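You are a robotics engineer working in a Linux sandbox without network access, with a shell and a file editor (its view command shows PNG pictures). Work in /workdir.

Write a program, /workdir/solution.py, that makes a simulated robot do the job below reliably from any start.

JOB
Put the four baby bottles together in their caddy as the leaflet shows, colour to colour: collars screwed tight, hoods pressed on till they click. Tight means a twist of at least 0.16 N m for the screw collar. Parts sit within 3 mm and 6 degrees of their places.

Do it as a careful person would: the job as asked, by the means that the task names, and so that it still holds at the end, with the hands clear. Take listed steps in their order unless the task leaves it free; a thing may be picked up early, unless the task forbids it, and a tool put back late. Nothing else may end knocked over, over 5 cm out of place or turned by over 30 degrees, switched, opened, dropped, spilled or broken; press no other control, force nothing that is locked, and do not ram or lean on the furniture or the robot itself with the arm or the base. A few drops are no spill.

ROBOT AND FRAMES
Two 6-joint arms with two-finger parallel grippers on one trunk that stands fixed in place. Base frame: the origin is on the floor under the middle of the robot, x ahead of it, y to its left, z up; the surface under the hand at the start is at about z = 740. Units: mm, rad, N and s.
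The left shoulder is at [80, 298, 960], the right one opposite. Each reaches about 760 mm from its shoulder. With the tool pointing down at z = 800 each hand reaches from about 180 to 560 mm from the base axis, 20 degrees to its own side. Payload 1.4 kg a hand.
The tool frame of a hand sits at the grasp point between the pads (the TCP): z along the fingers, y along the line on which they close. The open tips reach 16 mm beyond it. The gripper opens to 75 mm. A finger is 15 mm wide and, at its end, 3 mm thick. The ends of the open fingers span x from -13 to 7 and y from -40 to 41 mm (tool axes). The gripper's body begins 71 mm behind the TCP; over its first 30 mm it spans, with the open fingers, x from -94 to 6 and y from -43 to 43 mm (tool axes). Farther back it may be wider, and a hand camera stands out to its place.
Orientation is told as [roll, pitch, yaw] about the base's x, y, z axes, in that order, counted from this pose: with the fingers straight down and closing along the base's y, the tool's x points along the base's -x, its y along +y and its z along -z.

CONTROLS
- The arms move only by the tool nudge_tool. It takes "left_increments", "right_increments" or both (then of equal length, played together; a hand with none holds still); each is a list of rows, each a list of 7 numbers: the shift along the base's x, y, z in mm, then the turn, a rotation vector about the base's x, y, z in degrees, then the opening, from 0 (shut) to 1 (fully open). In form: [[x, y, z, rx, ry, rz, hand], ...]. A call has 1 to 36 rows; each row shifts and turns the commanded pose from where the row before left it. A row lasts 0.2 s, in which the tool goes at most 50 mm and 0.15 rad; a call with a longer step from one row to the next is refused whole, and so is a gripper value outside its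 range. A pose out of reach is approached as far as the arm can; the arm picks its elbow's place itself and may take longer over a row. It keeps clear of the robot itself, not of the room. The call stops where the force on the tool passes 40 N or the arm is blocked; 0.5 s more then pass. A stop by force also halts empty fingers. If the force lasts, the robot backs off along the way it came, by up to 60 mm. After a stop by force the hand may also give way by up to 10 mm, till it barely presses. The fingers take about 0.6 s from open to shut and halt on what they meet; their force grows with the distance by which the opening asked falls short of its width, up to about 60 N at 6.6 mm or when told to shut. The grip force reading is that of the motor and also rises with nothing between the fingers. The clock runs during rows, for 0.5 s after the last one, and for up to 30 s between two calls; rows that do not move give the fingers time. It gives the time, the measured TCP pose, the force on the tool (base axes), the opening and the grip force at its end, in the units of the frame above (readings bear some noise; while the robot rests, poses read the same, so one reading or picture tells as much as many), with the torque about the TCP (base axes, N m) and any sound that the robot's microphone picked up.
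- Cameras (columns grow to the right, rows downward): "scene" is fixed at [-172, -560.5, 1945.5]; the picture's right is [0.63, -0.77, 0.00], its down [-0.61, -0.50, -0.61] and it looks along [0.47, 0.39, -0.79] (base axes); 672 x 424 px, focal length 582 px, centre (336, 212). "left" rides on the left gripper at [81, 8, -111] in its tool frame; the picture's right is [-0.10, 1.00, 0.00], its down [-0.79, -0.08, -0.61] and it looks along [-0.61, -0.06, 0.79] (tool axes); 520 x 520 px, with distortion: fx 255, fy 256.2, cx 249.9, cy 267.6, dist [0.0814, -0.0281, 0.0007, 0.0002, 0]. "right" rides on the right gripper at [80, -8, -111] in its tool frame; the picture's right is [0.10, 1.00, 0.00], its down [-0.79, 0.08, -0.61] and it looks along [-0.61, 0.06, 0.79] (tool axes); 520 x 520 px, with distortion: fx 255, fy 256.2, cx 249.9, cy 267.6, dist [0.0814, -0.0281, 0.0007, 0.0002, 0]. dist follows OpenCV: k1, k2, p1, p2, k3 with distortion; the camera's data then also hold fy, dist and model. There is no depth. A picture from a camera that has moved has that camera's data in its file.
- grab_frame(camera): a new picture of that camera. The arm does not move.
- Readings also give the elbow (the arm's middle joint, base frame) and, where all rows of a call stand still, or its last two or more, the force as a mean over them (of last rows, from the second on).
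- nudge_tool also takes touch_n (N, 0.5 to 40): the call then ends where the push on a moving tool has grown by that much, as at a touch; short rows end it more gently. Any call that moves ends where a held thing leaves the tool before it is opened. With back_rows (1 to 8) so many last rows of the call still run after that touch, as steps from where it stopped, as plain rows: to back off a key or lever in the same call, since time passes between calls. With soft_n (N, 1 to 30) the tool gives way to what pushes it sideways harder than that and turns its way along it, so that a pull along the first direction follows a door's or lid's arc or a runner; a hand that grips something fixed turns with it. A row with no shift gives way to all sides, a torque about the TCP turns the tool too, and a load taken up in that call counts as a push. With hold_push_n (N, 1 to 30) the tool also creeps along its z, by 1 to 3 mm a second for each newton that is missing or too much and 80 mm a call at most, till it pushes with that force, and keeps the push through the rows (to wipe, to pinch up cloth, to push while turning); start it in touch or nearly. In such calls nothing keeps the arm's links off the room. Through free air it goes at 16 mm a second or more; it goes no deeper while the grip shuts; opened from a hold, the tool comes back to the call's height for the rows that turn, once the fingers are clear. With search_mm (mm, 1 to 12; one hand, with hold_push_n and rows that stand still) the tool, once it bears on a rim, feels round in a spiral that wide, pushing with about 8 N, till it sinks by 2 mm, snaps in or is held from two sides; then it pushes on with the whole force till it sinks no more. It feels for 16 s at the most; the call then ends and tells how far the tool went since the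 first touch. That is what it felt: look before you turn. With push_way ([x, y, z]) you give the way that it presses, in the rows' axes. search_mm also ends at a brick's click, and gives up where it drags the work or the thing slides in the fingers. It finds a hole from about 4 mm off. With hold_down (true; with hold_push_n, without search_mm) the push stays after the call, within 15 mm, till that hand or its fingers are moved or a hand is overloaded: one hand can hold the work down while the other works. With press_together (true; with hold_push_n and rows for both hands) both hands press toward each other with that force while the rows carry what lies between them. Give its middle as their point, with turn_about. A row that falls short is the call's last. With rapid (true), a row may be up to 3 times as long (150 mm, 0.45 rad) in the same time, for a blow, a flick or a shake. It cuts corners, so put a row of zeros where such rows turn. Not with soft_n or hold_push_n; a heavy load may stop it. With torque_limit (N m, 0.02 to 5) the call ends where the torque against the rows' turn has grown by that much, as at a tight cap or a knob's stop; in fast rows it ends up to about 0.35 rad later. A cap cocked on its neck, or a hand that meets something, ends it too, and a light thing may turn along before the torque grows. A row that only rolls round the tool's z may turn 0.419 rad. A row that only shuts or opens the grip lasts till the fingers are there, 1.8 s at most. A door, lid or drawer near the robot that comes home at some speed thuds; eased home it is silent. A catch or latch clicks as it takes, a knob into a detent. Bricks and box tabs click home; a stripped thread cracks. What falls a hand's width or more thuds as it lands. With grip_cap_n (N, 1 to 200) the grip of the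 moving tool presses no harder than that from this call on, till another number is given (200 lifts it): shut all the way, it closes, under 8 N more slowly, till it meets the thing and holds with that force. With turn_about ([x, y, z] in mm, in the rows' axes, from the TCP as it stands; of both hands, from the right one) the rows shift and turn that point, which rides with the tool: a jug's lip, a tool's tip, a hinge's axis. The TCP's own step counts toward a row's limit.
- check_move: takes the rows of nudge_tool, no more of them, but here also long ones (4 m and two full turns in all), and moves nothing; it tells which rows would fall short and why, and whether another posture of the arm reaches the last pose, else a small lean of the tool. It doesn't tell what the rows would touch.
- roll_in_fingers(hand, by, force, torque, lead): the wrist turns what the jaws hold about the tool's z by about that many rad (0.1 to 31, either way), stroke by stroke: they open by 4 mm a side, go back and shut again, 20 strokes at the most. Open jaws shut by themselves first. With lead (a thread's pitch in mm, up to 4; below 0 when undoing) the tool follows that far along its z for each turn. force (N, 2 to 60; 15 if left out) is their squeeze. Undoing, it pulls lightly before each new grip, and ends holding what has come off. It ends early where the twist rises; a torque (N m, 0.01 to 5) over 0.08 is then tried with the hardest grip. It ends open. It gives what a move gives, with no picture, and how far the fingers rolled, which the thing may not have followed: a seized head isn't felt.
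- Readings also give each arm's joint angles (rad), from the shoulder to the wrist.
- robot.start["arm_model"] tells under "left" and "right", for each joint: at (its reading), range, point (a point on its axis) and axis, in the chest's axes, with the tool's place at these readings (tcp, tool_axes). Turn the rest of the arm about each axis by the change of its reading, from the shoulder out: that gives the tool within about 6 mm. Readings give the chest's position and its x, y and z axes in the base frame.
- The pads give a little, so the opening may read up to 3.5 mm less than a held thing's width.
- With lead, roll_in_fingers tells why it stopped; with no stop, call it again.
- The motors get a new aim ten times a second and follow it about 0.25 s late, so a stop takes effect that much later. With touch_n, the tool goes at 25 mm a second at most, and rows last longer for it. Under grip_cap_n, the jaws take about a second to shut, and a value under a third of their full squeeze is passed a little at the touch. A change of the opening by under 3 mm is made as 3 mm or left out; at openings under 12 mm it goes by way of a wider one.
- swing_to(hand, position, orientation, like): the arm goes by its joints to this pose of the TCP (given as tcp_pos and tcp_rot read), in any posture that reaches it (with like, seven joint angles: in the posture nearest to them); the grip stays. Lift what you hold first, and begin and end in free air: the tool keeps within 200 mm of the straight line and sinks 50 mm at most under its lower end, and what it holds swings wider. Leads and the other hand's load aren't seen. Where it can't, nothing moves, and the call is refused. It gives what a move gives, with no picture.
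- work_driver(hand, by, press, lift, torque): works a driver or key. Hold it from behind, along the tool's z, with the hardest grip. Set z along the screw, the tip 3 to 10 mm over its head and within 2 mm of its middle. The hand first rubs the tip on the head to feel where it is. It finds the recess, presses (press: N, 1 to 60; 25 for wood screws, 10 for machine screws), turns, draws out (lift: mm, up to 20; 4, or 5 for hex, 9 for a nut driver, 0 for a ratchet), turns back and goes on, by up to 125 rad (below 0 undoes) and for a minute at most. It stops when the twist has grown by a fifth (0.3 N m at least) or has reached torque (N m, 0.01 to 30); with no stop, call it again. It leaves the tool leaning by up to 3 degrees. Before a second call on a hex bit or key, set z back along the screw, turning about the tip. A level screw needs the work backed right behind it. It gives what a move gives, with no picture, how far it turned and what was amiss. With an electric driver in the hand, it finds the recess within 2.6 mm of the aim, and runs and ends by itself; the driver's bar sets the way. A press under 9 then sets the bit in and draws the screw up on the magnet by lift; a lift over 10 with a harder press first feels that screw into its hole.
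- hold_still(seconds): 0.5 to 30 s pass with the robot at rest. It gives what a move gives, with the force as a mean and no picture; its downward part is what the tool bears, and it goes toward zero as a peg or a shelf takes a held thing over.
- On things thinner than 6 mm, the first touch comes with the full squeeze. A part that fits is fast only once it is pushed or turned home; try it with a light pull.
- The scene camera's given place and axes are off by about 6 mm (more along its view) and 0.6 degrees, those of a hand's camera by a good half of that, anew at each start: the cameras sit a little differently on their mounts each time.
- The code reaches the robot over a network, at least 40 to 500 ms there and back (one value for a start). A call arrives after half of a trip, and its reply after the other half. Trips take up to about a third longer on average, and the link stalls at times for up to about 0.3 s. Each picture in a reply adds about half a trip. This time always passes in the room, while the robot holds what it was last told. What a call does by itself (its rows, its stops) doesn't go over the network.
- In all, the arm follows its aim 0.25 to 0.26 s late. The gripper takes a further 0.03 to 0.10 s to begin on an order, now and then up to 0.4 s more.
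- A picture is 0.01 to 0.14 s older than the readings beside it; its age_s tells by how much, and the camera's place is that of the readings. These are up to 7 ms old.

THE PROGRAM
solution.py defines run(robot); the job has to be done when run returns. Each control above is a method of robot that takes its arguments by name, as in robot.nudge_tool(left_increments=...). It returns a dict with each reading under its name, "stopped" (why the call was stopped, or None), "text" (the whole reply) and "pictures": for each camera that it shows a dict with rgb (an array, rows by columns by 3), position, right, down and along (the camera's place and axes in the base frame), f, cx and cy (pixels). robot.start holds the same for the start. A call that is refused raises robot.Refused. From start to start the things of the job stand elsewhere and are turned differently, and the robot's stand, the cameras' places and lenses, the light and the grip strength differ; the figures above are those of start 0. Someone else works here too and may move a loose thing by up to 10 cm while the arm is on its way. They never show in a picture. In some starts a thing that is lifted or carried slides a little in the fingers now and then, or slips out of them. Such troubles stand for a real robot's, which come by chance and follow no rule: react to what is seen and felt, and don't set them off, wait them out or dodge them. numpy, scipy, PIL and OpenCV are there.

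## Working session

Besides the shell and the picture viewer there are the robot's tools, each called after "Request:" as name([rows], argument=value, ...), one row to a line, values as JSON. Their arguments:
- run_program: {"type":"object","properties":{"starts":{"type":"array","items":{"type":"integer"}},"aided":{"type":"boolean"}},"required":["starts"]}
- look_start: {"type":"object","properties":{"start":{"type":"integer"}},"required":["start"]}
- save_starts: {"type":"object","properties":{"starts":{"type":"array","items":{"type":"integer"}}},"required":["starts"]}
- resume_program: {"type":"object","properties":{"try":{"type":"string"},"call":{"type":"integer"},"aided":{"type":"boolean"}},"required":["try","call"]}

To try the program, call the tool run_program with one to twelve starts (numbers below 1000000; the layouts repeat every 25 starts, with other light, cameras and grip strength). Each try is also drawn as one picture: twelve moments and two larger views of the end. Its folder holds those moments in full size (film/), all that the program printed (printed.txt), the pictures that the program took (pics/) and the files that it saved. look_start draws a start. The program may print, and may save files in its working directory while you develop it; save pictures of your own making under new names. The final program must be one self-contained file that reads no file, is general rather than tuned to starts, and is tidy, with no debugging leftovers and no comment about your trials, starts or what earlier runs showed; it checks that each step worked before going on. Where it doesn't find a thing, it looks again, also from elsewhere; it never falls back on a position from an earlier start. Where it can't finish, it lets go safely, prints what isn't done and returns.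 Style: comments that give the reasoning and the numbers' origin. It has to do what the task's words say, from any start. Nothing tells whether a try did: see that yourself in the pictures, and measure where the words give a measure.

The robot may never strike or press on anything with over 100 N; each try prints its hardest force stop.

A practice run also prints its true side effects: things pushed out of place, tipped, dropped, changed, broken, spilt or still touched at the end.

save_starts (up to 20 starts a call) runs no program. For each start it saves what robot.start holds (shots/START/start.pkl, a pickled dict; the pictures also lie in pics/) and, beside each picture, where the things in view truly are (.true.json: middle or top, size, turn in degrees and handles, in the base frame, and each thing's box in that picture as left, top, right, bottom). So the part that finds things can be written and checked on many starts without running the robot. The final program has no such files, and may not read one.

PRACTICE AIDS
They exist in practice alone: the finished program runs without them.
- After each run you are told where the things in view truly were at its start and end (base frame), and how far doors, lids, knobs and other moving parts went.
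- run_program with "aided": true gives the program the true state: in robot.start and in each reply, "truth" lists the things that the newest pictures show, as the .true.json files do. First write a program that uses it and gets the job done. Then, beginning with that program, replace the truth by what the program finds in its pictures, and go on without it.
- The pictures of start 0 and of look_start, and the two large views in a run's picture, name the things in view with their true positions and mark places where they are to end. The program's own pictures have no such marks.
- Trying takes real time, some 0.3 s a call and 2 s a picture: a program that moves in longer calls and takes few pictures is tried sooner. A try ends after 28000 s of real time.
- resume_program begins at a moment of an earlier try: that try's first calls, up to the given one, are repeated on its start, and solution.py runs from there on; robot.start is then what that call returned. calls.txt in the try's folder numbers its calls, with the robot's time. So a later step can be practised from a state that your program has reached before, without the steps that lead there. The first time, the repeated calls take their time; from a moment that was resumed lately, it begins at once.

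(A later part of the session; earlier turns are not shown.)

```bash
cd /workdir; ls; wc -l src/*; cat src/1_base.py src/2_vision.py
```

```text
__pycache__
build.py
dev.py
devmain.py
e1.py
kin.py
last.sh
lg
main.py
mont.py
pics
prof.pkl
py
rp.py
runs
shots
solution.py
src
start0
tmp
vis.py
wrap.py
   188 src/1_base.py
   347 src/2_vision.py
   338 src/3_map.py
   149 src/4_room.py
   194 src/5_arm.py
   176 src/6_plan.py
   295 src/7_bench.py
   336 src/8_job.py
  2023 total
"""Put four baby bottles together in their caddy, in the leaflet's order.

The leaflet's steps are: bottles into the cups of their colour, then vents, teats,
collars (screwed tight) and hoods (pressed till they click).

The arms' readings are off by millimetres and degrees, so everything is found with the
hand cameras.  Every part is a solid of revolution whose outline is fitted in each
picture, and one Kalman filter learns from these fits both where the parts are and how
the readings err.  A planner picks the arm and the grip for each part and sets a part
down on the way where no single grip serves both ends.

Units: mm, rad, N, N m.  A pose is a 4 x 4 matrix.
"""
import copy

import cv2
import numpy as np
from scipy import ndimage
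from scipy.optimize import least_squares, linear_sum_assignment
from scipy.spatial.transform import Rotation

# --------------------------------------------------------------------------- the things

TABLE = 740.0
UP = np.array([0.0, 0.0, 1.0])
COLOURS = ("teal", "pink", "yellow", "purple")      # in the order of the caddy's cups

# Hue (degrees) from, to; saturation from, to; least value.  The bands hold after a white
# balance on the grey gripper.  The wooden top lies at hue 20 to 31, just under the teats.
BANDS = {"teal": (160, 194, .35, 1, .10), "pink": (325, 357, .22, .7, .2),
         "yellow": (41, 60, .56, 1, .15), "purple": (250, 295, .25, 1, .12),
         "blue": (200, 226, .33, 1, .15), "tan": (32.5, 42, .33, .62, .3)}

# Outlines as (radius, height over the face that the part sits on), measured in calibrated pictures.
# "bottle" is the coloured sleeve and "clear" the see-through rest, which only hides things.
PROFILES = {kind: np.array([(0, points[0][1]), *points, (0, points[-1][1])], float) for kind, points in {
    "cup": [(32, 6.8), (32.1, 31.7)],
    "bottle": [(24.4, 0), (27.1, 2.8), (27.3, 54)],
    "clear": [(26.3, 54), (26.3, 77), (21.5, 85), (21.5, 100)],
    "vent": [(2.5, -76.1), (4.6, -72.5), (4.8, -7.6), (15, -5.8), (17.6, -.1), (20.3, 0), (20.5, 2.2),
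             (12.8, 2.2), (11.2, 11.4)],
    "teat": [(20.1, .5), (20.6, 1.5), (16, 3), (16.9, 10.1), (14.8, 17.2), (10.6, 21.6), (6.6, 26),
             (5.9, 30.1), (6.4, 34.5), (4.7, 38.3), (1.9, 39.5)],
    "collar": [(27.4, 0), (27.3, 9.5), (24.6, 12), (24, 17.3)],
    "hood": [(27.4, 0), (27.5, 10.2), (26.2, 22), (24, 35.7), (18.8, 47.4)]}.items()}
# Circles inside an outline where the colour ends: the two rims of a hole, the sleeve's top.
RIMS = {"cup": [(29.3, 29.9), (28.8, 6.9)], "collar": [(17.2, 17.8), (17.2, 16.5)], "bottle": [(26.3, 53.8)]}
RADIUS = {kind: profile[:, 0].max() for kind, profile in PROFILES.items()}
HEIGHT = {kind: profile[-1, 1] for kind, profile in PROFILES.items()}
HEIGHT["bottle"] = HEIGHT["clear"]

# How a part can lie about: its axis' angle from the vertical (degrees), and the height of
# that face's middle over the table.  A vent lies on its flange and tip, or hangs in the rack.
RESTS = {"cup": [(0, 0)], "bottle": [(0, 0)], "vent": [(78, 20), (0, 85.5)], "teat": [(0, 0)],
         "collar": [(0, 0)], "hood": [(0, 0)]}
KINDS = {"blue": ("vent",), "tan": ("teat",), **{c: ("cup", "bottle", "collar", "hood") for c in COLOURS}}
WORK_AREA = np.array([(190.0, -680.0), (900.0, 680.0)])     # as far as any hand can get


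# --------------------------------------------------------------------------- geometry

def unit(v):
    return v / np.maximum(np.linalg.norm(v, axis=-1, keepdims=True), 1e-12)


def norm(v):
    return np.linalg.norm(v, axis=-1)


def cross(a, b):
    """np.cross without its overhead, which would rule the time of the outline fits."""
    return a[..., [1, 2, 0]] * b[..., [2, 0, 1]] - a[..., [2, 0, 1]] * b[..., [1, 2, 0]]


def turn(vector):
    return Rotation.from_rotvec(vector).as_matrix()


def turn_of(matrix):
    return Rotation.from_matrix(matrix).as_rotvec()


def about(axis, angle):
    """Rotation matrices about x, y or z (axis 0, 1, 2) for one angle or an array of them."""
    i, j = (axis + 1) % 3, (axis + 2) % 3
    matrix = np.zeros(np.shape(angle) + (3, 3))
    matrix[..., axis, axis] = 1
    matrix[..., i, i] = matrix[..., j, j] = np.cos(angle)
    matrix[..., j, i] = np.sin(angle)
    matrix[..., i, j] = -np.sin(angle)
    return matrix


def swing(a, b):
    """The least rotation vector that takes direction a to direction b."""
    normal = cross(a, b)
    return unit(normal) * np.arctan2(norm(normal), a @ b)


def pose(rotation, position):
    result = np.zeros(np.broadcast_shapes(np.shape(rotation)[:-2], np.shape(position)[:-1]) + (4, 4))
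    result[..., :3, :3], result[..., :3, 3], result[..., 3, 3] = rotation, position, 1
    return result


def shifted(poses, shift):
    return pose(poses[..., :3, :3], poses[..., :3, 3] + shift)


def along(position, axis):
    """A pose at this position whose z is the axis."""
    x = unit(cross(np.array([0.0, 1, 0] if abs(axis[1]) < .9 else [1.0, 0, 0]), axis))
    return pose(np.c_[x, cross(axis, x), axis], position)


def apply(poses, points):
    return points @ np.swapaxes(poses[..., :3, :3], -1, -2) + poses[..., None, :3, 3]


inverse = np.linalg.inv

# --------------------------------------------------------------------------- kinematics

# Lengths and ranges are those of robot.start["arm_model"]; its third joint is fixed.
SIDE = {"left": 1, "right": -1}
SHOULDER = {side: np.array([60.0, 300.0 * sign, 960.0]) for side, sign in SIDE.items()}
UPPER_ARM, FOREARM, STRAIGHT = 264.0, np.hypot(245, 60), np.arctan2(60, 245)
WRIST = np.array([44.0, 0.0, 166.3])                # from the wrist's centre to the TCP, tool axes
LOW = np.array([-2.583, -1.536, STRAIGHT, -1.536, .035, -2.059])
HIGH = np.array([3.019, 2.059, 3.054, 1.536, 3.107, 2.059])
DOWN = np.diag([-1.0, 1.0, -1.0])                   # the tool with its fingers straight down


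def chain(side, q):
    """The tool's pose for joint angles q (one set or many), with each joint's axis and a point on it."""
    sign, q = SIDE[side], np.moveaxis(q, -1, 0)
    rotation = about(2, -sign * q[0])
    place = SHOULDER[side] + 0 * rotation[..., 2]
    axes, points = [-sign * rotation[..., 2]], [place]
    for link, angle in (((20, 0, 0), q[1]), ((0, 0, 264), q[2] - np.pi / 2), ((245, 0, 60), q[3] - np.pi / 2)):
        place = place + rotation @ link
        axes.append(rotation[..., 1])
        points.append(place)
        rotation = rotation @ about(1, angle)
    place = place + rotation @ (0, 0, -74)
    rotation = rotation @ about(0, sign * (q[4] - np.pi / 2))
    axes += [sign * rotation[..., 0], sign * rotation[..., 2]]
    rotation = rotation @ about(2, sign * q[5]) @ DOWN
    return pose(rotation, place + rotation @ WRIST), np.stack(axes, -2), np.stack(points + [place, place], -2)


def fold(out, up):
    """Shoulder and elbow angles that put the forearm's end so far out and up; nan where too far."""
    span = np.hypot(out, up)
    with np.errstate(invalid="ignore"):
        return (np.arctan2(out, up) - np.arccos((UPPER_ARM ** 2 + span ** 2 - FOREARM ** 2) / (2 * UPPER_ARM * span)),
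                np.pi + STRAIGHT - np.arccos((UPPER_ARM ** 2 + FOREARM ** 2 - span ** 2) / (2 * UPPER_ARM * FOREARM)))


def solve_chain(side, poses):
    """Joint angles for one tool pose or many (elbow up); nan where the arm is too short."""
    sign = SIDE[side]
    wrist = poses[..., :3, 3] - poses[..., :3, :3] @ WRIST - SHOULDER[side]
    heading = np.arctan2(wrist[..., 1], wrist[..., 0])
    m = about(2, -heading) @ poses[..., :3, :3] @ DOWN
    pitch = np.arctan2(m[..., 0, 2], m[..., 2, 2])
    q1, q2 = fold(norm(wrist[..., :2]) - 20 + 74 * np.sin(pitch), wrist[..., 2] + 74 * np.cos(pitch))
    return np.stack([-sign * heading, q1, q2, pitch - q1 - q2 + np.pi,
                     np.pi / 2 - sign * np.arcsin(np.clip(m[..., 1, 2], -1, 1)),
                     sign * np.arctan2(m[..., 1, 0], m[..., 1, 1])], -1)


def levers(side, q, point=None):
    """The Jacobian: how a point riding on the tool (mm) and the tool (rad) move with each joint."""
    tool, axes, points = chain(side, q)
    point = tool[..., None, :3, 3] if point is None else point
    return np.swapaxes(np.concatenate([cross(axes, point - points), axes], -1), -1, -2)


def raised(q, height):
    """The posture with the hand so much higher, drawn in or leant out where the arm has to."""
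    fore = q[1] + q[2] - STRAIGHT
    out = UPPER_ARM * np.sin(q[1]) + FOREARM * np.sin(fore)
    up = UPPER_ARM * np.cos(q[1]) + FOREARM * np.cos(fore)
    longest = max(np.hypot(out, up), UPPER_ARM + FOREARM - 12)
    q1, q2 = fold(min(out, np.sqrt(longest ** 2 - (up + height) ** 2)), up + height)
    return np.array([q[0], q1, q2, min(q[1] + q[2] + q[3] - q1 - q2, max(q[3], HIGH[3] - .05)), q[4], q[5]])


# --------------------------------------------------------------------------- pictures

# The hand cameras as the task gives them: place, and the picture's right and viewing way.
MOUNT = {side: pose(np.c_[right, cross(way, right), way], (80.5, 7.7 * sign, -110.5))
         for side, sign in SIDE.items()
         for right, way in [(unit(np.array([-.098 * sign, .9952, 0])), unit(np.array([-.609, -.06 * sign, .791])))]}
ROWS = 348                                          # under this row the gripper fills the picture
# A finger's outline as its camera sees it: x, depth behind the gripping face, z (tool axes).
FINGER = np.array([(-41, 0, -36.2), (-7.1, 0, 14.8), (6.5, 0, 14.8), (6.5, 2.7, 14.8), (9.4, 5.8, -15.7),
                   (9.4, 21.2, -52.5), (9.4, 23, -67)])


def finger_outline(sign, width):
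    return FINGER * (1, sign, 1) + (0, sign * width / 2, 0)


def sample(image, pixels):
    pixels = pixels.astype(np.float32)
    return cv2.remap(image, pixels[..., 0], pixels[..., 1], cv2.INTER_LINEAR, borderMode=cv2.BORDER_REPLICATE)


def grow(mask, pixels):
    return cv2.dilate(mask, cv2.getStructuringElement(cv2.MORPH_ELLIPSE, (2 * pixels + 1,) * 2))


def fill(canvas, pixels, value=1):
    """Paint the convex hull of these picture points, to a sixteenth of a pixel."""
    hull = cv2.convexHull(np.rint(np.clip(pixels, -2000, 2000) * 16).astype(np.int32))
    cv2.fillConvexPoly(canvas, hull, value, shift=4)


class View:
    """A hand camera's picture with its lens and colour masks.  Points are in the camera's axes."""

    def __init__(self, picture):
        image = picture["rgb"].astype(np.float32)
        grey = image[425:515, 170:340].reshape(-1, 3).mean(0)       # the gripper's housing
        self.image = np.ascontiguousarray(image[:ROWS] * (grey.mean() / grey), np.float32)
        hsv = cv2.cvtColor(cv2.GaussianBlur(self.image, (0, 0), .7) / 255, cv2.COLOR_RGB2HSV)
        hue, saturation, value = cv2.split(hsv)
        self.masks, self.soft = {}, {}
        for colour, (h0, h1, s0, s1, v0) in BANDS.items():
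            mask = (hue > h0) & (hue < h1) & (saturation > s0) & (saturation <= s1) & (value > v0)
            self.masks[colour] = cv2.morphologyEx(mask.astype(np.uint8), cv2.MORPH_OPEN, np.ones((3, 3), np.uint8))
            self.soft[colour] = cv2.GaussianBlur(self.masks[colour].astype(np.float32), (0, 0), .8)
        self.pale = ((saturation < .22) & (value > .2)).astype(np.uint8)
        self.wood = ((hue > 12) & (hue < 34) & (saturation > .25) & (value > .1)).astype(np.uint8)
        self.focal = np.array([picture["f"], picture["fy"]], float)
        self.centre = np.array([picture["cx"], picture["cy"]], float)
        self.dist = np.array(picture["dist"], float)
        self.hidden = self.blank()

    def blank(self):
        return np.zeros(self.image.shape[:2], np.uint8)

    def project(self, points):
        flat = points[..., :2] / np.maximum(points[..., 2:], 1.0)
        x, y = flat[..., 0], flat[..., 1]
        r2 = np.minimum(x * x + y * y, 2.6)         # the lens formula folds back beyond the corners
        k1, k2, p1, p2 = self.dist[:4]
        gain = 1 + k1 * r2 + k2 * r2 * r2
        return np.stack([x * gain + 2 * p1 * x * y + p2 * (r2 + 2 * x * x),
                         y * gain + 2 * p2 * x * y + p1 * (r2 + 2 * y * y)], -1) * self.focal + self.centre

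    def squeezed(self, mount, share):
        """This view for a soft part that the fingers have squeezed to a share of its width."""
        view, warp = copy.copy(self), inverse(mount) @ np.diag([1, share, 1, 1]) @ mount
        view.project = lambda points: self.project(apply(warp, points))
        return view

    def rays(self, pixels):
        pixels = np.asarray(pixels, float)
        rays = np.concatenate([(pixels - self.centre) / self.focal, np.ones(pixels.shape[:-1] + (1,))], -1)
        for _ in range(4):
            rays[..., :2] += (pixels - self.project(rays)) / self.focal
        return rays

    def hide_fingers(self, mount, width):
        self.hidden = self.blank()
        for sign in (-1, 1):
            corners = finger_outline(sign, width)
            pixels = self.project(apply(inverse(mount), np.vstack([corners, corners[0] + (0, 0, -40)])))
            fill(self.hidden, pixels[[0, 1, 2, 3, 4]])
            fill(self.hidden, pixels[[0, 4, 5, 6, 7]])
        self.hidden = grow(self.hidden, 3)

    def shows(self, pixels):
        """Which picture points lie inside the picture and beside the fingers."""
        x, y = pixels[..., 0], pixels[..., 1]
        rows, columns = self.hidden.shape
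        inside = (x > 3) & (y > 3) & (x < columns - 4) & (y < rows - 4)
        return inside & (self.hidden[(y * inside + .5).astype(int), (x * inside + .5).astype(int)] == 0)


def find_mount(side, views, width):
    """Where the camera truly sits on its hand, from the fingers' edges.

    The fingers stand still in the pictures while the room moves, so the mean picture shows
    them sharp and dark against an even ground.
    """
    view = views[0]
    red = cv2.GaussianBlur(np.mean([v.image[..., 0] for v in views], 0), (0, 0), .8)
    points, ways, signs = [], [], []
    for sign in (-1, 1):
        corners = finger_outline(sign, width)
        for a, b, count in zip(corners, corners[1:], (14, 5, 3, 8, 10)):
            points.append(a + np.linspace(.15, .85, count)[:, None] * (b - a))
            ways.append(np.tile(unit(b - a), (count, 1)))
            signs += [sign] * count
    points, ways, signs = np.vstack(points), np.vstack(ways), np.array(signs)[:, None]

    def mount(x):
        return pose(turn(x[3:]) @ MOUNT[side][:3, :3], MOUNT[side][:3, 3] + x[:3])

    def seen(x, points=points):
        return view.project(apply(inverse(mount(x)), points))

    spread = np.array([3, 3, 3, .006, .006, .006])   # the task's figures for a hand camera
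    x = np.zeros(6)
    for reach in (16, 10, 5, 3, 2):
        pixels = seen(x)
        outward = unit(seen(x, points + ways) - pixels)[:, ::-1] * (1, -1) * signs
        steps = np.arange(-reach, reach + .1, .25)
        rise = np.maximum(np.diff(sample(red, pixels[:, None] + steps[:, None] * outward[:, None]), axis=1), 0) ** 4
        middles = steps[:-1] + .125
        rise *= abs(middles - middles[rise.argmax(1), None]) < 1.6
        edge = pixels + outward * (rise @ middles / (rise.sum(1) + 1e-9))[:, None]
        x = least_squares(lambda x: np.r_[((seen(x) - edge) * outward).sum(1) / (.12 * reach + .2), x / spread],
                          x, loss="soft_l1", x_scale=spread).x
    return mount(x)


# --------------------------------------------------------------------------- outlines

WHOLE = (-np.inf, np.inf)


class Solid:
    """One part at a pose in the camera's axes."""

    def __init__(self, kind, colour, position, axis, span=WHOLE):
        self.kind, self.colour, self.profile = kind, colour, PROFILES[kind]
        self.span = span                            # the heights between which the part is plain to see
        self.pose = along(position, axis)
        self.eye = -position @ self.pose[:3, :3]    # the camera in the part's own axes
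        bottom, top = self.profile[[0, -1], 1]
        self.middle = position + axis * (bottom + top) / 2
        self.size = np.hypot(RADIUS[kind], (top - bottom) / 2)

    def meets(self, rays, until=np.inf):
        """Which rays from the camera enter the solid before `until` times their length."""
        return self.meets_own(rays @ self.pose[:3, :3], until)

    def meets_own(self, rays, until=np.inf):
        # Along a ray, (distance from the axis)^2 - (a cone's radius)^2 is a parabola in t.
        lower, upper = self.profile[:-1], self.profile[1:]
        rising = upper[:, 1] - lower[:, 1] > 1e-6
        (r0, z0), (r1, z1), eye = lower[rising].T, upper[rising].T, self.eye
        vz = np.where(abs(rays[:, 2:]) < 1e-6, 1e-6, rays[:, 2:])
        t0, t1 = (z0 - eye[2]) / vz, (z1 - eye[2]) / vz
        first, last = np.maximum(np.minimum(t0, t1), 0), np.minimum(np.maximum(t0, t1), until)
        slope = (r1 - r0) / (z1 - z0)
        radius, growth = r0 + slope * (eye[2] - z0), slope * vz
        a = (rays[:, :2] ** 2).sum(1)[:, None] - growth ** 2
        b = (rays[:, :2] @ eye[:2])[:, None] - radius * growth
        c = eye[:2] @ eye[:2] - radius ** 2
        vertex = np.clip(-b / np.where(abs(a) < 1e-9, 1e-9, a), first, last)
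        least = np.minimum.reduce([(a * t + 2 * b) * t + c for t in (first, last, vertex)])
        return ((least < 0) & (first <= last)).any(1)

    def outline(self, step):
        """Points, about `step` apart, where the part's colour ends, and the outward normals there."""
        eye, profile = self.eye, self.profile
        off_axis, towards = np.hypot(eye[0], eye[1]), np.arctan2(eye[1], eye[0])

        def ring(radius, height, angles, tangent=None):
            c, s = np.cos(angles), np.sin(angles)
            points = np.stack([radius * c, radius * s, height + 0 * c], 1)
            way = np.stack([-s, c, 0 * c] if tangent is None else [tangent[0] * c, tangent[0] * s, tangent[1] + 0 * c], 1)
            normals = unit(cross(way, points - eye))
            return points, normals * np.sign(normals[:, 0] * c + normals[:, 1] * s)[:, None]

        def circle(radius, height):
            count = max(8, int(2 * np.pi * radius / step))
            return ring(radius, height, towards + (np.arange(count) + .5) * 2 * np.pi / count)

        pieces = [circle(*corner) for corner in profile[1:-2 if self.kind == "bottle" else -1]]
        for (radius, height), (dr, dz) in zip(profile[1:-2], np.diff(profile[1:-1], axis=0)):
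            grazing = (radius * dz + (eye[2] - height) * dr) / (off_axis * dz + 1e-9)
            if abs(grazing) < 1:                    # the two lines along which the view grazes a cone
                count = max(1, int(np.hypot(dr, dz) / step))
                share = np.tile((np.arange(count) + .5) / count, 2)
                angles = towards + np.repeat([-1, 1], count) * np.arccos(grazing)
                pieces.append(ring(radius + share * dr, height + share * dz, angles, (dr, dz)))
        points, normals = (np.vstack(piece) for piece in zip(*pieces))
        keep = ~self.meets_own(points + .12 * normals - eye)
        pieces = [(points[keep], normals[keep])]
        rims = RIMS.get(self.kind, [])
        for radius, height in rims:
            points, normals = circle(radius, height)
            keep = np.full(len(points), eye[2] > height + 10)
            if len(rims) == 1:                      # the far half of the sleeve's top is behind the clear part
                keep = points[:, :2] @ eye[:2] > 1.15 * radius ** 2
                normals = -normals * np.sign(normals[:, 2:])
            for other_radius, other_height in rims:
                if other_height != height:          # of a hole, only what is seen through both rims
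                    through = eye + (points - eye) * (other_height - eye[2]) / (height - eye[2])
                    keep &= norm(through[:, :2]) < other_radius
            pieces.append((points[keep], -normals[keep]))
        points, normals = (np.vstack(piece) for piece in zip(*pieces))
        keep = (points[:, 2] > self.span[0]) & (points[:, 2] < self.span[1])
        return apply(self.pose, points[keep]), normals[keep] @ self.pose[:3, :3].T

    def circles(self, view, circles):
        radius, height = np.array(circles).T[..., None]
        angles = np.linspace(0, 2 * np.pi, 28, endpoint=False)
        points = np.stack([radius * np.cos(angles), radius * np.sin(angles), height + 0 * angles], -1)
        return view.project(apply(self.pose, points))

    def paint(self, view, canvas, value=1):
        rings = self.circles(view, self.profile[1:-1])
        for a, b, (_, top) in zip(rings, rings[1:], self.profile[2:]):
            if top > self.span[0]:
                fill(canvas, np.vstack([a, b]), value)

    def template(self, view):
        """The pixels that show the part's colour when nothing else is in the way."""
        canvas = view.blank()
        self.paint(view, canvas)
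        if self.kind == "bottle" and self.eye[2] > 0:
            Solid("clear", None, self.pose[:3, 3], self.pose[:3, 2]).paint(view, canvas, 0)
        elif self.kind in RIMS and self.eye[2] > HEIGHT[self.kind]:
            upper, lower = view.blank(), view.blank()
            for hole, ring in zip((upper, lower), self.circles(view, RIMS[self.kind])):
                fill(hole, ring)
            canvas &= 1 - (upper & lower)
        return canvas & (1 - view.hidden)


def solids_of(layers, position, axis, span=WHOLE):
    """The solids of a part or a stack, given as layers of (kind, colour, height)."""
    layers = layers + [("clear", None, height) for kind, _, height in layers if kind == "bottle"]
    return [Solid(kind, colour, position + height * axis, axis, span) for kind, colour, height in layers]


def open_outline(view, solid, others):
    """The outline of a solid without what is hidden or stands before its own colour."""
    distance = norm(solid.middle)
    points, normals = solid.outline(max(1.5, 2.5 * distance / view.focal[0]))
    keep = view.shows(view.project(points)) & (points[:, 2] > 20)
    points, normals = points[keep], normals[keep]
    inner, outer = (points + sign * 1.5 * distance / view.focal[0] * normals for sign in (-1, 1))
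    hidden, alike, veiled = np.zeros((3, len(points)), bool)
    for other in others:
        apart = norm(unit(other.middle) - unit(solid.middle))
        if other is solid or not len(points) or apart > solid.size / distance + other.size / norm(other.middle):
            continue
        if other.kind == "clear" and solid.kind == "bottle" and norm(other.pose[:3, 3] - solid.pose[:3, 3]) < 1:
            veiled = other.meets(outer)             # the milky wall pales what lies behind the sleeve's top
            hidden |= other.meets(inner, 1 - 12 / distance)
            continue
        # 3 mm short of the point, so that a part does not hide what it touches.
        hidden |= other.meets(inner, 1 - 3 / distance) | other.meets(outer, 1 - 3 / distance)
        if other.colour == solid.colour:
            alike |= other.meets(outer)
    keep = ~hidden & (veiled | ~alike)
    return points[keep], normals[keep]


def find_edges(view, colour, points, normals, reach):
    """How far (pixels) outside each outline point the colour ends; nan where it does not."""
    pixels = view.project(points)
    ways = view.project(points + .2 * normals) - pixels
    scale, ways = norm(ways) / .2, unit(ways)
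    steps = np.arange(-reach, reach + .1, .5)
    inside = sample(view.soft[colour], pixels[:, None] + steps[:, None] * ways[:, None]) >= .5
    leaves = inside[:, :-1] & ~inside[:, 1:]
    offset = steps[np.where(leaves, abs(steps[:-1] + .25), np.inf).argmin(1)] + .25
    # The mask's border depends on the band; the steepest change of colour does not.
    near = np.arange(-2.5, 2.6, .5)
    for _ in range(2):
        line = sample(view.image, pixels[:, None] + (offset[:, None] + near)[..., None] * ways[:, None])
        contrast = line[:, -1] - line[:, 0]
        slope = np.maximum((np.diff(line, axis=1) * contrast[:, None]).sum(2), 0) ** 2
        offset = offset + np.clip(slope @ (near[:-1] + .25) / (slope.sum(1) + 1e-9), -1.5, 1.5)
    found = leaves.any(1) & (norm(contrast) > 14) & view.shows(pixels + offset[:, None] * ways)
    return np.where(found, offset, np.nan), scale


class Sighting:
    """A fitted outline: the pose in the camera's axes and what it tells, as rows @ change = values.

    The change is a shift and a turn of the part; rows and values have unit noise.
    """

    def __init__(self, position, axis, rows, values, support, count):
        self.position, self.axis, self.rows, self.values = position, axis, rows, values
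        self.support, self.count = support, count

    def misfit(self, position, axis):
        return self.values - self.rows @ np.r_[position - self.position, swing(self.axis, axis)]


def sight(view, layers, position, axis, others, covariance, reach, span=WHOLE):
    """Fit a part's outline to the picture from a guess with this covariance; None if it is not there."""
    start, stiffness = (position, axis), inverse(covariance)
    reaches = [r for r in (12, 9, 6, 4, 3) if r <= reach] + [2.5, 2]
    for step, reach in enumerate(reaches):
        if step % 2 == 0:                           # between these steps the points ride with the part
            solids = solids_of(layers, position, axis, span)
            # A cup's wall mirrors the white base, so it is used only while there is nothing better.
            outlines = [(s.colour, *open_outline(view, s, others + solids)) for s in solids
                        if s.colour and (s.kind != "cup" or len(layers) == 1)]
            outlines = [outline for outline in outlines if len(outline[1])]
            if sum(len(points) for _, points, _ in outlines) < 14:
                return None
        offsets, scale = np.hstack([find_edges(view, *outline, reach) for outline in outlines])
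        found = np.isfinite(offsets)
        if found.sum() < 12:
            return None
        points, normals = (np.vstack(column)[found] for column in list(zip(*outlines))[1:])
        offsets, scale = offsets[found], scale[found]
        # The seventh unknown widens the whole outline: blur does that, and it would pass for nearness.
        rows = np.c_[np.c_[normals, cross(points - position, normals)] * scale[:, None], np.ones(len(scale))]
        prior = np.zeros((7, 7))
        prior[:6, :6], prior[6, 6] = stiffness, 1 / np.hypot(.2, .1 * np.median(scale)) ** 2
        drift = np.r_[position - start[0], swing(start[1], axis), 0]
        change = np.zeros(7)
        for _ in range(3):
            # Neighbouring points err alike: an outline counts as 30 points of 0.4 px at the most.
            weights = min(1, 30 / len(rows)) / .4 ** 2 / (1 + ((offsets - rows @ change) / (reach / 3.5)) ** 2)
            information, pull = rows.T @ (rows * weights[:, None]), rows.T @ (weights * offsets)
            change = np.linalg.solve(information + prior, pull - prior @ drift)
        fitted, rotation = (position, axis), turn(change[3:6])
        outlines = [(c, (p - position) @ rotation.T + position + change[:3], n @ rotation.T) for c, p, n in outlines]
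        position, axis = position + change[:3], rotation @ axis
    good = abs(offsets - rows @ change) < 1.1
    ways = normals[good]
    if good.sum() < max(12, .5 * len(found)) or np.linalg.eigvalsh(ways.T @ ways)[1] < 1.5:
        return None
    share = information[:6, 6] / (information[6, 6] + prior[6, 6])
    strengths, directions = np.linalg.eigh(information[:6, :6] - np.outer(share, information[6, :6]))
    strengths, directions = np.sqrt(np.maximum(strengths[1:], 1e-9)), directions[:, 1:].T  # the spin is not seen
    return Sighting(*fitted, directions * strengths[:, None], directions @ (pull[:6] - share * pull[6]) / strengths,
                    good.sum() / len(found), good.sum())
```

```bash
cd /workdir; cat src/3_map.py src/4_room.py
```

```text
# --------------------------------------------------------------------------- the map

def skew(v):
    return np.array([[0, -v[2], v[1]], [v[2], 0, -v[0]], [-v[1], v[0], 0]])


def carried(arm):
    """How a point at this arm from a body's origin moves when the body shifts and turns."""
    return np.block([[np.eye(3), -skew(arm)], [np.zeros((3, 3)), np.eye(3)]])


def both(rotation):
    return np.kron(np.eye(2), rotation)


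def spread(sideways, height, tilt, yaw=None):
    return np.diag(np.square([sideways, sideways, height, tilt, tilt, tilt if yaw is None else yaw]))


class Body:
    """A loose part, a cup, or a bottle with all that has been put on it."""

    def __init__(self, kind, colour, position, axis):
        self.kind, self.colour, self.position, self.axis = kind, colour, position, axis
        self.layers = [(kind, colour, 0.0)]
        self.placed = kind == "cup"                 # cups, and bottles in them, are never forgotten
        self.slot = None                            # its rows in the filter
        self.seen = self.missed = self.last = 0
        self.turned = 0                             # degrees, of a collar on its thread

    @property
    def upright(self):
        return self.axis[2] > .9

    @property
    def span(self):
        """An upright vent's tube is inside the rack or a bottle."""
        return (-4.0, np.inf) if self.kind == "vent" and self.upright else WHOLE

    def in_view(self, camera):
        return (self.position - camera[:3, 3]) @ camera[:3, :3], self.axis @ camera[:3, :3]

    def solids(self, camera):
        return solids_of(self.layers, *self.in_view(camera), self.span)

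    def rest_spread(self, sideways):
        if self.kind == "vent":                     # it may lean on something, or hang askew
            return spread(sideways, 2, .04) if self.upright else spread(sideways, 2, .06, sideways / 40)
        return spread(sideways, .4, .004) if self.upright else spread(sideways, 1.5, .04, sideways / 40)


class Map:
    """A Kalman filter over the errors of both arms' readings and the poses of all parts."""

    # An arm's unknowns, with how large they come: joint offsets; sag of joints 2 to 5 under
    # the hand's weight; play of joints 4 to 6; scale errors; a part of each joint's error
    # that changes from posture to posture; shift and turn of the shoulder; of the tool.
    ARM = np.array([.006, .012, .012, .04, .02, .05, .012, .012, .03, .015, .005, .005, .005] + [.008] * 6
                   + [.0015, .002, .002, .003, .003, .003] + [5, 5, 4, .012, .015, .005] + [1.5] * 3 + [.008] * 3)
    PASSING = slice(19, 25)
    ROOM = 48                                       # bodies; the job has 24
    GATE = 30.0                                     # chi-square of 5 unknowns; passed once in 60000

    def __init__(self, mounts):
        self.mounts, self.looks = mounts, 0
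        size = len(self.ARM)
        self.slots = {side: slice(i * size, (i + 1) * size) for i, side in enumerate(SIDE)}
        self.errors = {side: np.zeros(size) for side in SIDE}
        self.restart()

    def restart(self):
        """Forget the parts, and keep the arms' errors as a first guess only."""
        self.bodies, self.posture = [], {}
        self.covariance = np.diag(np.r_[self.ARM, self.ARM, np.zeros(6 * self.ROOM)] ** 2)

    # ---- the arms

    @staticmethod
    def joint_terms(side, q):
        tool, axes, points = chain(side, q)
        lever = (axes * cross(UP, apply(tool, np.array([[-44.0, 0, -110]])) - points)).sum(1)  # the hand's weight
        return np.hstack([np.eye(6), np.diag(lever / 300)[:, 1:5], np.diag(np.tanh(lever / 15))[:, 3:],
                          np.diag(q - (0, .5, 1.5, 1, 1.57, 0)), np.eye(6)])

    @staticmethod
    def ends(side, x):
        stand = turn(x[28:31])
        return pose(stand, SHOULDER[side] + x[25:28] - stand @ SHOULDER[side]), pose(turn(x[34:37]), x[31:34])

    def tool(self, side, q, x=None):
        """Where the tool truly is when the joints read q; only roughly for many postures at once."""
        x = self.errors[side] if x is None else x
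        stand, tip = self.ends(side, x)
        error = self.joint_terms(side, q) @ x[:25] if q.ndim == 1 else self.rough_error(x)
        return stand @ chain(side, q + error)[0] @ tip

    @staticmethod
    def rough_error(x):
        return x[:6] + np.r_[0, x[6:8], 0, 0, 0]

    def joints(self, side, poses):
        """The readings at which the tool truly has this pose; only roughly for many poses at once."""
        x = self.errors[side]
        stand, tip = self.ends(side, x)
        true = solve_chain(side, inverse(stand) @ poses @ inverse(tip))
        if true.ndim > 1 or np.isnan(true).any():
            return true - self.rough_error(x)
        q = true
        for _ in range(3):
            q = true - self.joint_terms(side, q) @ x[:25]
        return q

    def camera(self, side, q, x=None):
        """The camera's pose, and how it moves with the arm's unknowns."""
        tool = self.tool(side, q, x)
        camera = tool @ self.mounts[side]
        eye = camera[:3, 3]
        return camera, np.hstack([levers(side, q, eye) @ self.joint_terms(side, q), carried(eye - SHOULDER[side]),
                                  carried(eye - tool[:3, 3]) @ both(tool[:3, :3])])

    # ---- the parts

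    def add(self, body, covariance):
        used = [b.slot.start for b in self.bodies]
        free = [i for i in range(2 * len(self.ARM), len(self.covariance), 6) if i not in used]
        if not free:
            self.remove(min((b for b in self.bodies if not b.placed), key=lambda b: b.seen))
            return self.add(body, covariance)
        body.slot = slice(free[0], free[0] + 6)
        self.covariance[body.slot] = self.covariance[:, body.slot] = 0
        self.covariance[body.slot, body.slot] = covariance
        self.bodies.append(body)
        return body

    def remove(self, body):
        if body in self.bodies:
            self.bodies.remove(body)

    def loosen(self, body, covariance):
        self.covariance[body.slot, body.slot] += covariance

    def relative(self, side, camera, motion, body, position):
        """How the body's pose in the camera's axes depends on all unknowns."""
        rows = np.zeros((6, len(self.covariance)))
        rows[:, body.slot] = np.eye(6)
        rows[:, self.slots[side]] = -carried(position - camera[:3, 3]) @ motion
        return both(camera[:3, :3].T) @ rows

    def correct(self, side, q, sightings):
        """Fold in sightings (body: Sighting), and return those that disagree with the rest."""
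        sightings, rejected = dict(sightings), {}
        change, rounds = np.zeros(len(self.covariance)), 0
        while sightings:
            camera, motion = self.camera(side, q, self.errors[side] + change[self.slots[side]])
            rows, values = [], []
            for body, sighting in sightings.items():
                position, axis = body.position + change[body.slot][:3], turn(change[body.slot][3:]) @ body.axis
                rows.append(sighting.rows @ self.relative(side, camera, motion, body, position))
                values.append(sighting.misfit((position - camera[:3, 3]) @ camera[:3, :3], axis @ camera[:3, :3]))
            rows = np.vstack(rows)
            shared = self.covariance @ rows.T
            weight = inverse(rows @ shared + np.eye(len(rows)))
            pull = weight @ (np.concatenate(values) + rows @ change)
            change, rounds = shared @ pull, rounds + 1
            if rounds < 2:
                continue
            # Each sighting's chi-square against what all the others say.
            misfit = [pull[i:i + 5] @ np.linalg.solve(weight[i:i + 5, i:i + 5], pull[i:i + 5]) for i in range(0, len(rows), 5)]
            if max(misfit) < self.GATE:
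                self.covariance -= shared @ weight @ shared.T
                self.covariance = (self.covariance + self.covariance.T) / 2
                for name, slot in self.slots.items():
                    self.errors[name] = self.errors[name] + change[slot]
                for body in self.bodies:
                    body.position, body.axis = body.position + change[body.slot][:3], turn(change[body.slot][3:]) @ body.axis
                for body in sightings:
                    body.seen, body.missed, body.last = body.seen + 1, 0, self.looks
                break
            worst = list(sightings)[int(np.argmax(misfit))]
            rejected[worst], rounds = sightings.pop(worst), 0
        return rejected

    def absorb(self, side, q, sightings):
        """Fold in sightings; a clear one that disagrees means that the part was moved."""
        moved = {body: s for body, s in self.correct(side, q, sightings).items() if s.support > .75 and s.count > 30}
        for body in moved:
            self.loosen(body, spread(4, 0, 0) if body.placed else body.rest_spread(25))
        self.correct(side, q, moved)

    def observe(self, side, q, view, in_hand=()):
        """Learn from one picture.  `in_hand` are the solids that the hand holds."""
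        self.looks += 1
        # The passing part of the joints' errors is new after some 0.4 rad of travel.
        passing = np.arange(len(self.covariance))[self.slots[side]][self.PASSING]
        kept = np.exp(-norm(q - self.posture.get(side, q + 9)) / .4 - .03)
        self.covariance[passing] *= kept
        self.covariance[:, passing] *= kept
        self.covariance[passing, passing] += (1 - kept ** 2) * self.ARM[self.PASSING] ** 2
        self.errors[side][self.PASSING] *= kept
        self.posture[side] = q

        self.track(side, q, view, list(in_hand))
        if self.discover(side, q, view, list(in_hand)):
            self.track(side, q, view, list(in_hand))
        self.forget(side, q, view, list(in_hand))

    def ahead(self, view, camera):
        """The bodies that may show in the picture, with their solids."""
        found = {}
        for body in self.bodies:
            solids = body.solids(camera)
            pixels = view.project(np.array([s.middle for s in solids]))
            if min(s.middle[2] for s in solids) > 30 and ((pixels > -50) & (pixels < (570, ROWS + 30))).all(1).any():
                found[body] = solids
        return found

    def track(self, side, q, view, in_hand):
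        camera, motion = self.camera(side, q)
        ahead, sightings = self.ahead(view, camera), {}
        for body in ahead:
            position, axis = body.in_view(camera)
            if body.last == self.looks or norm(position) > 620:
                continue
            rows = self.relative(side, camera, motion, body, body.position)
            covariance = 4 * rows @ self.covariance @ rows.T + spread(2, 2, .02)
            reach = 3 + 1.5 * np.sqrt(covariance[0, 0] + covariance[1, 1]) * view.focal[0] / norm(position)
            others = in_hand + [s for other, solids in ahead.items() if other is not body for s in solids]
            sighting = sight(view, body.layers, position, axis, others, covariance, reach, body.span)
            if sighting:
                sightings[body] = sighting
        self.absorb(side, q, sightings)

    def discover(self, side, q, view, in_hand):
        """Look for parts in the colours that the known parts do not account for."""
        camera, motion = self.camera(side, q)
        known = in_hand + [s for body, solids in self.ahead(view, camera).items()
                           if body.last == self.looks or body.placed and body.seen > 3 for s in solids]
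        taken = view.blank()
        for solid in known:
            solid.paint(view, taken)
        taken = grow(taken, 2)
        own = self.slots[side]
        doubt = np.sqrt(np.diag(motion @ self.covariance[own, own] @ motion.T)[3:5].max())
        sightings = {}
        for colour in KINDS:
            count, labels, stats, _ = cv2.connectedComponentsWithStats(view.masks[colour] & (1 - (taken | view.hidden)))
            for label in np.flatnonzero(stats[1:, cv2.CC_STAT_AREA] >= 90) + 1:
                found = recognise(view, camera, colour, (labels == label).astype(np.uint8), 1 - taken, known, doubt)
                if not found:
                    continue
                body, sighting = found
                near = [b for b in self.bodies if (b.kind, b.colour) == (body.kind, colour) and b.last < self.looks
                        and b not in sightings and b.axis @ body.axis > .8
                        and norm(b.position - body.position) < 30 + 800 * doubt]
                if near:
                    body = min(near, key=lambda b: norm(b.position - body.position))
                else:
                    self.add(body, body.rest_spread(40))
                sightings[body] = sighting
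        self.absorb(side, q, sightings)
        for body in sightings:
            if not body.seen:
                self.remove(body)
        return any(body.last == self.looks for body in sightings)

    def forget(self, side, q, view, in_hand):
        """Drop parts whose place is in plain sight and empty."""
        camera, _ = self.camera(side, q)
        ahead = self.ahead(view, camera)
        for body, solids in ahead.items():
            if body.last == self.looks or body.placed and body.seen > 3 or norm(solids[0].middle) > 520:
                continue
            shape = solids[0].template(view)
            for other in in_hand + [s for b, more in ahead.items() if b is not body for s in more]:
                if norm(other.middle) < norm(solids[0].middle) + 15 and norm(other.middle - solids[0].middle) > 20:
                    other.paint(view, shape, 0)
            area = int(shape.sum())
            if area > 120 and (shape & view.masks[body.colour]).sum() < .25 * area:
                body.missed += 1
                bare = (shape & view.wood & (1 - view.masks["tan"])).sum() > .6 * area
                if bare or body.missed > min(body.seen, 3):
                    self.remove(body)


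def recognise(view, camera, colour, blob, free, others, doubt):
    """The part, lying on the table in one of its ways, that best explains a blob of colour.

    `doubt` is how far (rad) the camera's tilt may be off.  Gives a Body and its Sighting, or None.
    """
    eye, rotation = camera[:3, 3], camera[:3, :3]

    def on_level(pixels, height):
        rays = view.rays(pixels) @ rotation.T
        return eye + rays * ((height - eye[2]) / np.minimum(rays[..., 2:], -.05))

    def middle(mask):
        moments = cv2.moments(mask, True)
        return np.array([moments["m10"], moments["m01"]]) / max(moments["m00"], 1), moments["m00"]

    centre, area = middle(blob)
    guesses = []
    for kind in KINDS[colour]:
        for tilt, height in RESTS[kind]:
            offset = (-15 if tilt else 4) if kind == "vent" else PROFILES[kind][1:-1, 1].mean()
            level = TABLE + height + offset * np.cos(np.radians(tilt))
            spot = on_level(centre, level)
            if (spot[:2] < WORK_AREA[0]).any() or (spot[:2] > WORK_AREA[1]).any() or norm(spot - eye) > 600:
                continue
            axes = [np.cos(np.radians(tilt)) * UP]
            if tilt % 180:                          # a lying part: along the blob, either way round
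                flat = on_level(np.argwhere(blob)[::3, ::-1], level)[:, :2]
                ways = np.linalg.eigh(np.cov(flat.T))[1].T[::-1][:1 if kind == "vent" else 2]
                axes = [axes[0] + sign * np.sin(np.radians(tilt)) * np.r_[way, 0] for way in ways for sign in (1, -1)]
            for axis in axes:
                body = Body(kind, colour, spot - offset * axis, axis)
                for _ in range(3):                  # slide it till its pixels' middle is the blob's
                    shape = body.solids(camera)[0].template(view) & free
                    own_centre, own_area = middle(shape)
                    if not .4 < own_area / area < 2.5:
                        break
                    body.position = body.position + spot - on_level(own_centre, level)
                else:
                    guesses.append(((shape & blob).sum() / (shape | blob).sum(), body))
    best, best_score = None, .5
    for overlap, body in sorted(guesses, key=lambda guess: -guess[0])[:2]:
        if overlap < .45:
            continue
        covariance = body.rest_spread(8) + spread(0, 1.5 + 300 * doubt, .02 + doubt)
        covariance = both(rotation.T) @ covariance @ both(rotation)
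        sighting = sight(view, body.layers, *body.in_view(camera), others, covariance, 6, body.span)
        if sighting and sighting.support > .65 and sighting.count >= 22:
            shape = solids_of(body.layers, sighting.position, sighting.axis, body.span)[0].template(view) & free
            score = sighting.support * (shape & blob).sum() / max(1, (shape | blob).sum())
            if score > best_score:
                best, best_score = (body, sighting), score
    return best


# --------------------------------------------------------------------------- free space

CELL, CORNER, CELLS = 2.5, np.array([100.0, -720.0]), (340, 576)
RACK_HEIGHT = 76.0
PLATE = np.array([(-168, -40), (168, -40), (168, 40), (-168, 40)])     # the caddy's base, 7.5 thick


def cells_of(points):
    """Row and column of the top-down grid for points in the room."""
    index = np.rint((points[..., :2] - CORNER) / CELL).astype(int)
    return np.clip(index[..., 0], 0, CELLS[0] - 1), np.clip(index[..., 1], 0, CELLS[1] - 1)


def footprint(points, canvas=None, value=1):
    canvas = np.zeros(CELLS, np.uint8) if canvas is None else canvas
    fill(canvas, ((points[..., :2] - CORNER) / CELL).reshape(-1, 2)[:, ::-1], value)
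    return canvas


def distance_to(mask):
    return np.minimum(cv2.distanceTransform(1 - mask.astype(np.uint8), cv2.DIST_L2, 5), 1000) * CELL


def widened(mask, margin):
    """The mask grown by a margin in mm, or shrunk by a negative one."""
    return distance_to(mask) <= margin if margin > 0 else distance_to(mask == 0) > -margin


def caddy_pose(cups):
    """The caddy's middle and heading (its x runs along the cups), from the cups' positions."""
    way = (np.arange(4) - 1.5) @ cups
    return pose(about(2, np.arctan2(way[1], way[0])), np.r_[cups.mean(0)[:2], TABLE])


def plate_of(caddy):
    return apply(caddy, np.c_[PLATE, np.zeros(4)])


def rings_of(layers, position, axis, count=16):
    """For each solid of a body, the points of its profile's circles."""
    angles = np.linspace(0, 2 * np.pi, count, endpoint=False)
    for solid in solids_of(layers, position, axis):
        radius, height = solid.profile[1:-1].T[..., None]
        yield apply(solid.pose, np.stack([radius * np.cos(angles), radius * np.sin(angles), height + 0 * angles], -1))


class Ground:
    """The white things on the table that are no parts: the drying rack and the leaflet's board.

    A cell is clear of them once bare wood has been seen through it, at the table's level or at
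    the level of the rack's top.
    """

    def __init__(self):
        self.points = np.stack(np.meshgrid(*(CORNER[i] + CELL * np.arange(CELLS[i]) for i in (0, 1)), indexing="ij"), -1)
        self.wood, self.pale = np.zeros((2, 2) + CELLS, bool)
        self.plates = np.zeros(CELLS, np.uint8)     # wherever the caddy's white base has stood
        self.table = np.ones(CELLS, bool)

    def carve(self, view, camera, solids):
        covered = view.blank()
        for solid in solids:
            solid.paint(view, covered)
        usable = 1 - grow(covered, 3)
        wood, pale = (1 - grow(1 - view.wood, 1)) & usable, view.pale & usable
        for level, height in enumerate((3, RACK_HEIGHT - 4)):
            rows, columns = np.nonzero(self.table & ~self.wood[0] & ~self.wood[level])
            points = apply(inverse(camera), np.c_[self.points[rows, columns], np.full(len(rows), TABLE + height)])
            pixels = view.project(points)
            seen = view.shows(pixels) & (points[:, 2] > 30) & (norm(points) < 650)
            x, y = np.rint(pixels[seen]).astype(int).T
            self.wood[level, rows[seen], columns[seen]] |= wood[y, x] > 0
            self.pale[level, rows[seen], columns[seen]] |= pale[y, x] > 0

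    def outline_table(self):
        _, labels, stats, _ = cv2.connectedComponentsWithStats(widened(self.wood[0], -15).astype(np.uint8))
        self.table = widened(footprint(self.points[labels == 1 + stats[1:, cv2.CC_STAT_AREA].argmax()]), 5)

    def heights(self):
        white = self.pale[0] & ~self.wood[0] & self.table & ~widened(self.plates, 8)
        solid = widened(widened(white, 8), -8)
        # Only the board is over 110 mm across.  It faces the robot and leans back by some 40 degrees.
        board = solid & widened(widened(solid, -55), 80)
        rack = widened(widened(white & ~self.wood[1] & ~board, -7), 9)
        depth = np.cumsum(widened(board, 3), 0) * CELL
        ramp = np.minimum(24 * np.ceil(1.5 * depth / 24), 240) * (depth > 0)
        return np.maximum(ramp, RACK_HEIGHT * rack).astype(np.uint8)


def hand_points(side, width):
    """Points over the hand's surface (tool axes), the fingers' first, and how many those are."""
    fingers = []
    for z in (16, 8, 0, -11, -23, -37, -52, -67):
        back, thick = -7.5 - .645 * (16 - z), np.interp(z, (-67, -52, -15, 16), (23, 22, 6, 3))
        for sign in (-1, 1):
            fingers += [(x, sign * (width / 2 + thick), z) for x in np.linspace(back, 7.5, 3 if z > -30 else 4)]
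            fingers += [(x, sign * width / 2, z) for x in (back, 7.5)]
    body = [(x, y, z) for x in (-94, -69, -44, -19, 6) for y in (-43, -14, 14, 43) for z in (-71, -101)]
    wrist = [(-44 + r * np.cos(a), r * np.sin(a), z) for r, z in ((36, -130), (42, -160), (42, -195))
             for a in np.arange(8) * np.pi / 4]
    camera = apply(MOUNT[side], np.array([(x, y, z) for x in (-21, 0, 21) for y in (-21, 21) for z in (1, -24)], float))
    return np.vstack([fingers, body, wrist, camera, [(45, 0, -125), (15, 0, -125)]]), len(fingers)


class Room:
    """The distance to the nearest obstacle, up to FAR, for any point over the table."""

    FAR, LAYER = 30, 3.0

    def __init__(self, fixed, bodies, caddy, shunned):
        self.shunned = shunned
        pieces = [(np.array([(x, y) for x in (0, 135) for y in (-190, 190)]), 220)]     # the robot's trunk
        if caddy is not None:
            pieces.append((plate_of(caddy), 8))
        for body in bodies:
            for rings in rings_of(body.layers, body.position, body.axis):
                pieces += [(pair, pair[..., 2].max() - TABLE) for pair in map(np.vstack, zip(rings, rings[1:]))]
        drawn = np.zeros(CELLS, np.uint8)
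        for points, top in sorted(pieces, key=lambda piece: piece[1]):
            footprint(points, drawn, int(np.clip(4 * round(top / 4), 4, 252)))
        self.heights = np.maximum(fixed, drawn)
        levels = np.flatnonzero(np.bincount(self.heights.ravel()))[1:]
        beside = [np.minimum(distance_to(self.heights >= level), self.FAR).astype(np.uint8) for level in levels]
        self.field = np.full((int((240 + self.FAR) / self.LAYER) + 2,) + CELLS, self.FAR, np.uint8)
        for index, layer in enumerate(self.field):
            for level, distance in zip(levels, beside):
                above = max(index * self.LAYER - level, 0)
                if above < self.FAR:
                    np.minimum(layer, cv2.LUT(distance, np.hypot(np.arange(256), above).clip(0, 255).astype(np.uint8)), layer)
                if above == 0:
                    break

    def distance(self, points):
        layer = np.clip(np.rint((points[..., 2] - TABLE) / self.LAYER).astype(int), 0, len(self.field) - 1)
        return self.field[(layer, *cells_of(points))].astype(float)

    def clearance(self, side, tools, width, load=None):
        """The least distance from the hand (and its load) to anything, for each tool pose."""
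        points, fingers = hand_points(side, width)
        points = apply(tools, points if load is None else np.vstack([points, load]))
        height = points[..., 2] - TABLE
        height[..., :fingers] *= 4                  # the fingers have to work 3 mm over the table
        least = np.minimum(self.distance(points), height).min(-1)
        # The robot stops an arm whose TCP or wrist comes this near its trunk (probed with check_move).
        core = apply(tools, np.array([(0, 0, 0), (-44, 0, -85), -WRIST]))
        barred = (core[..., 0] < 228) & (abs(core[..., 1]) < 265) & (core[..., 2] < 985)
        return np.where(barred.any(-1), -1, least)
```

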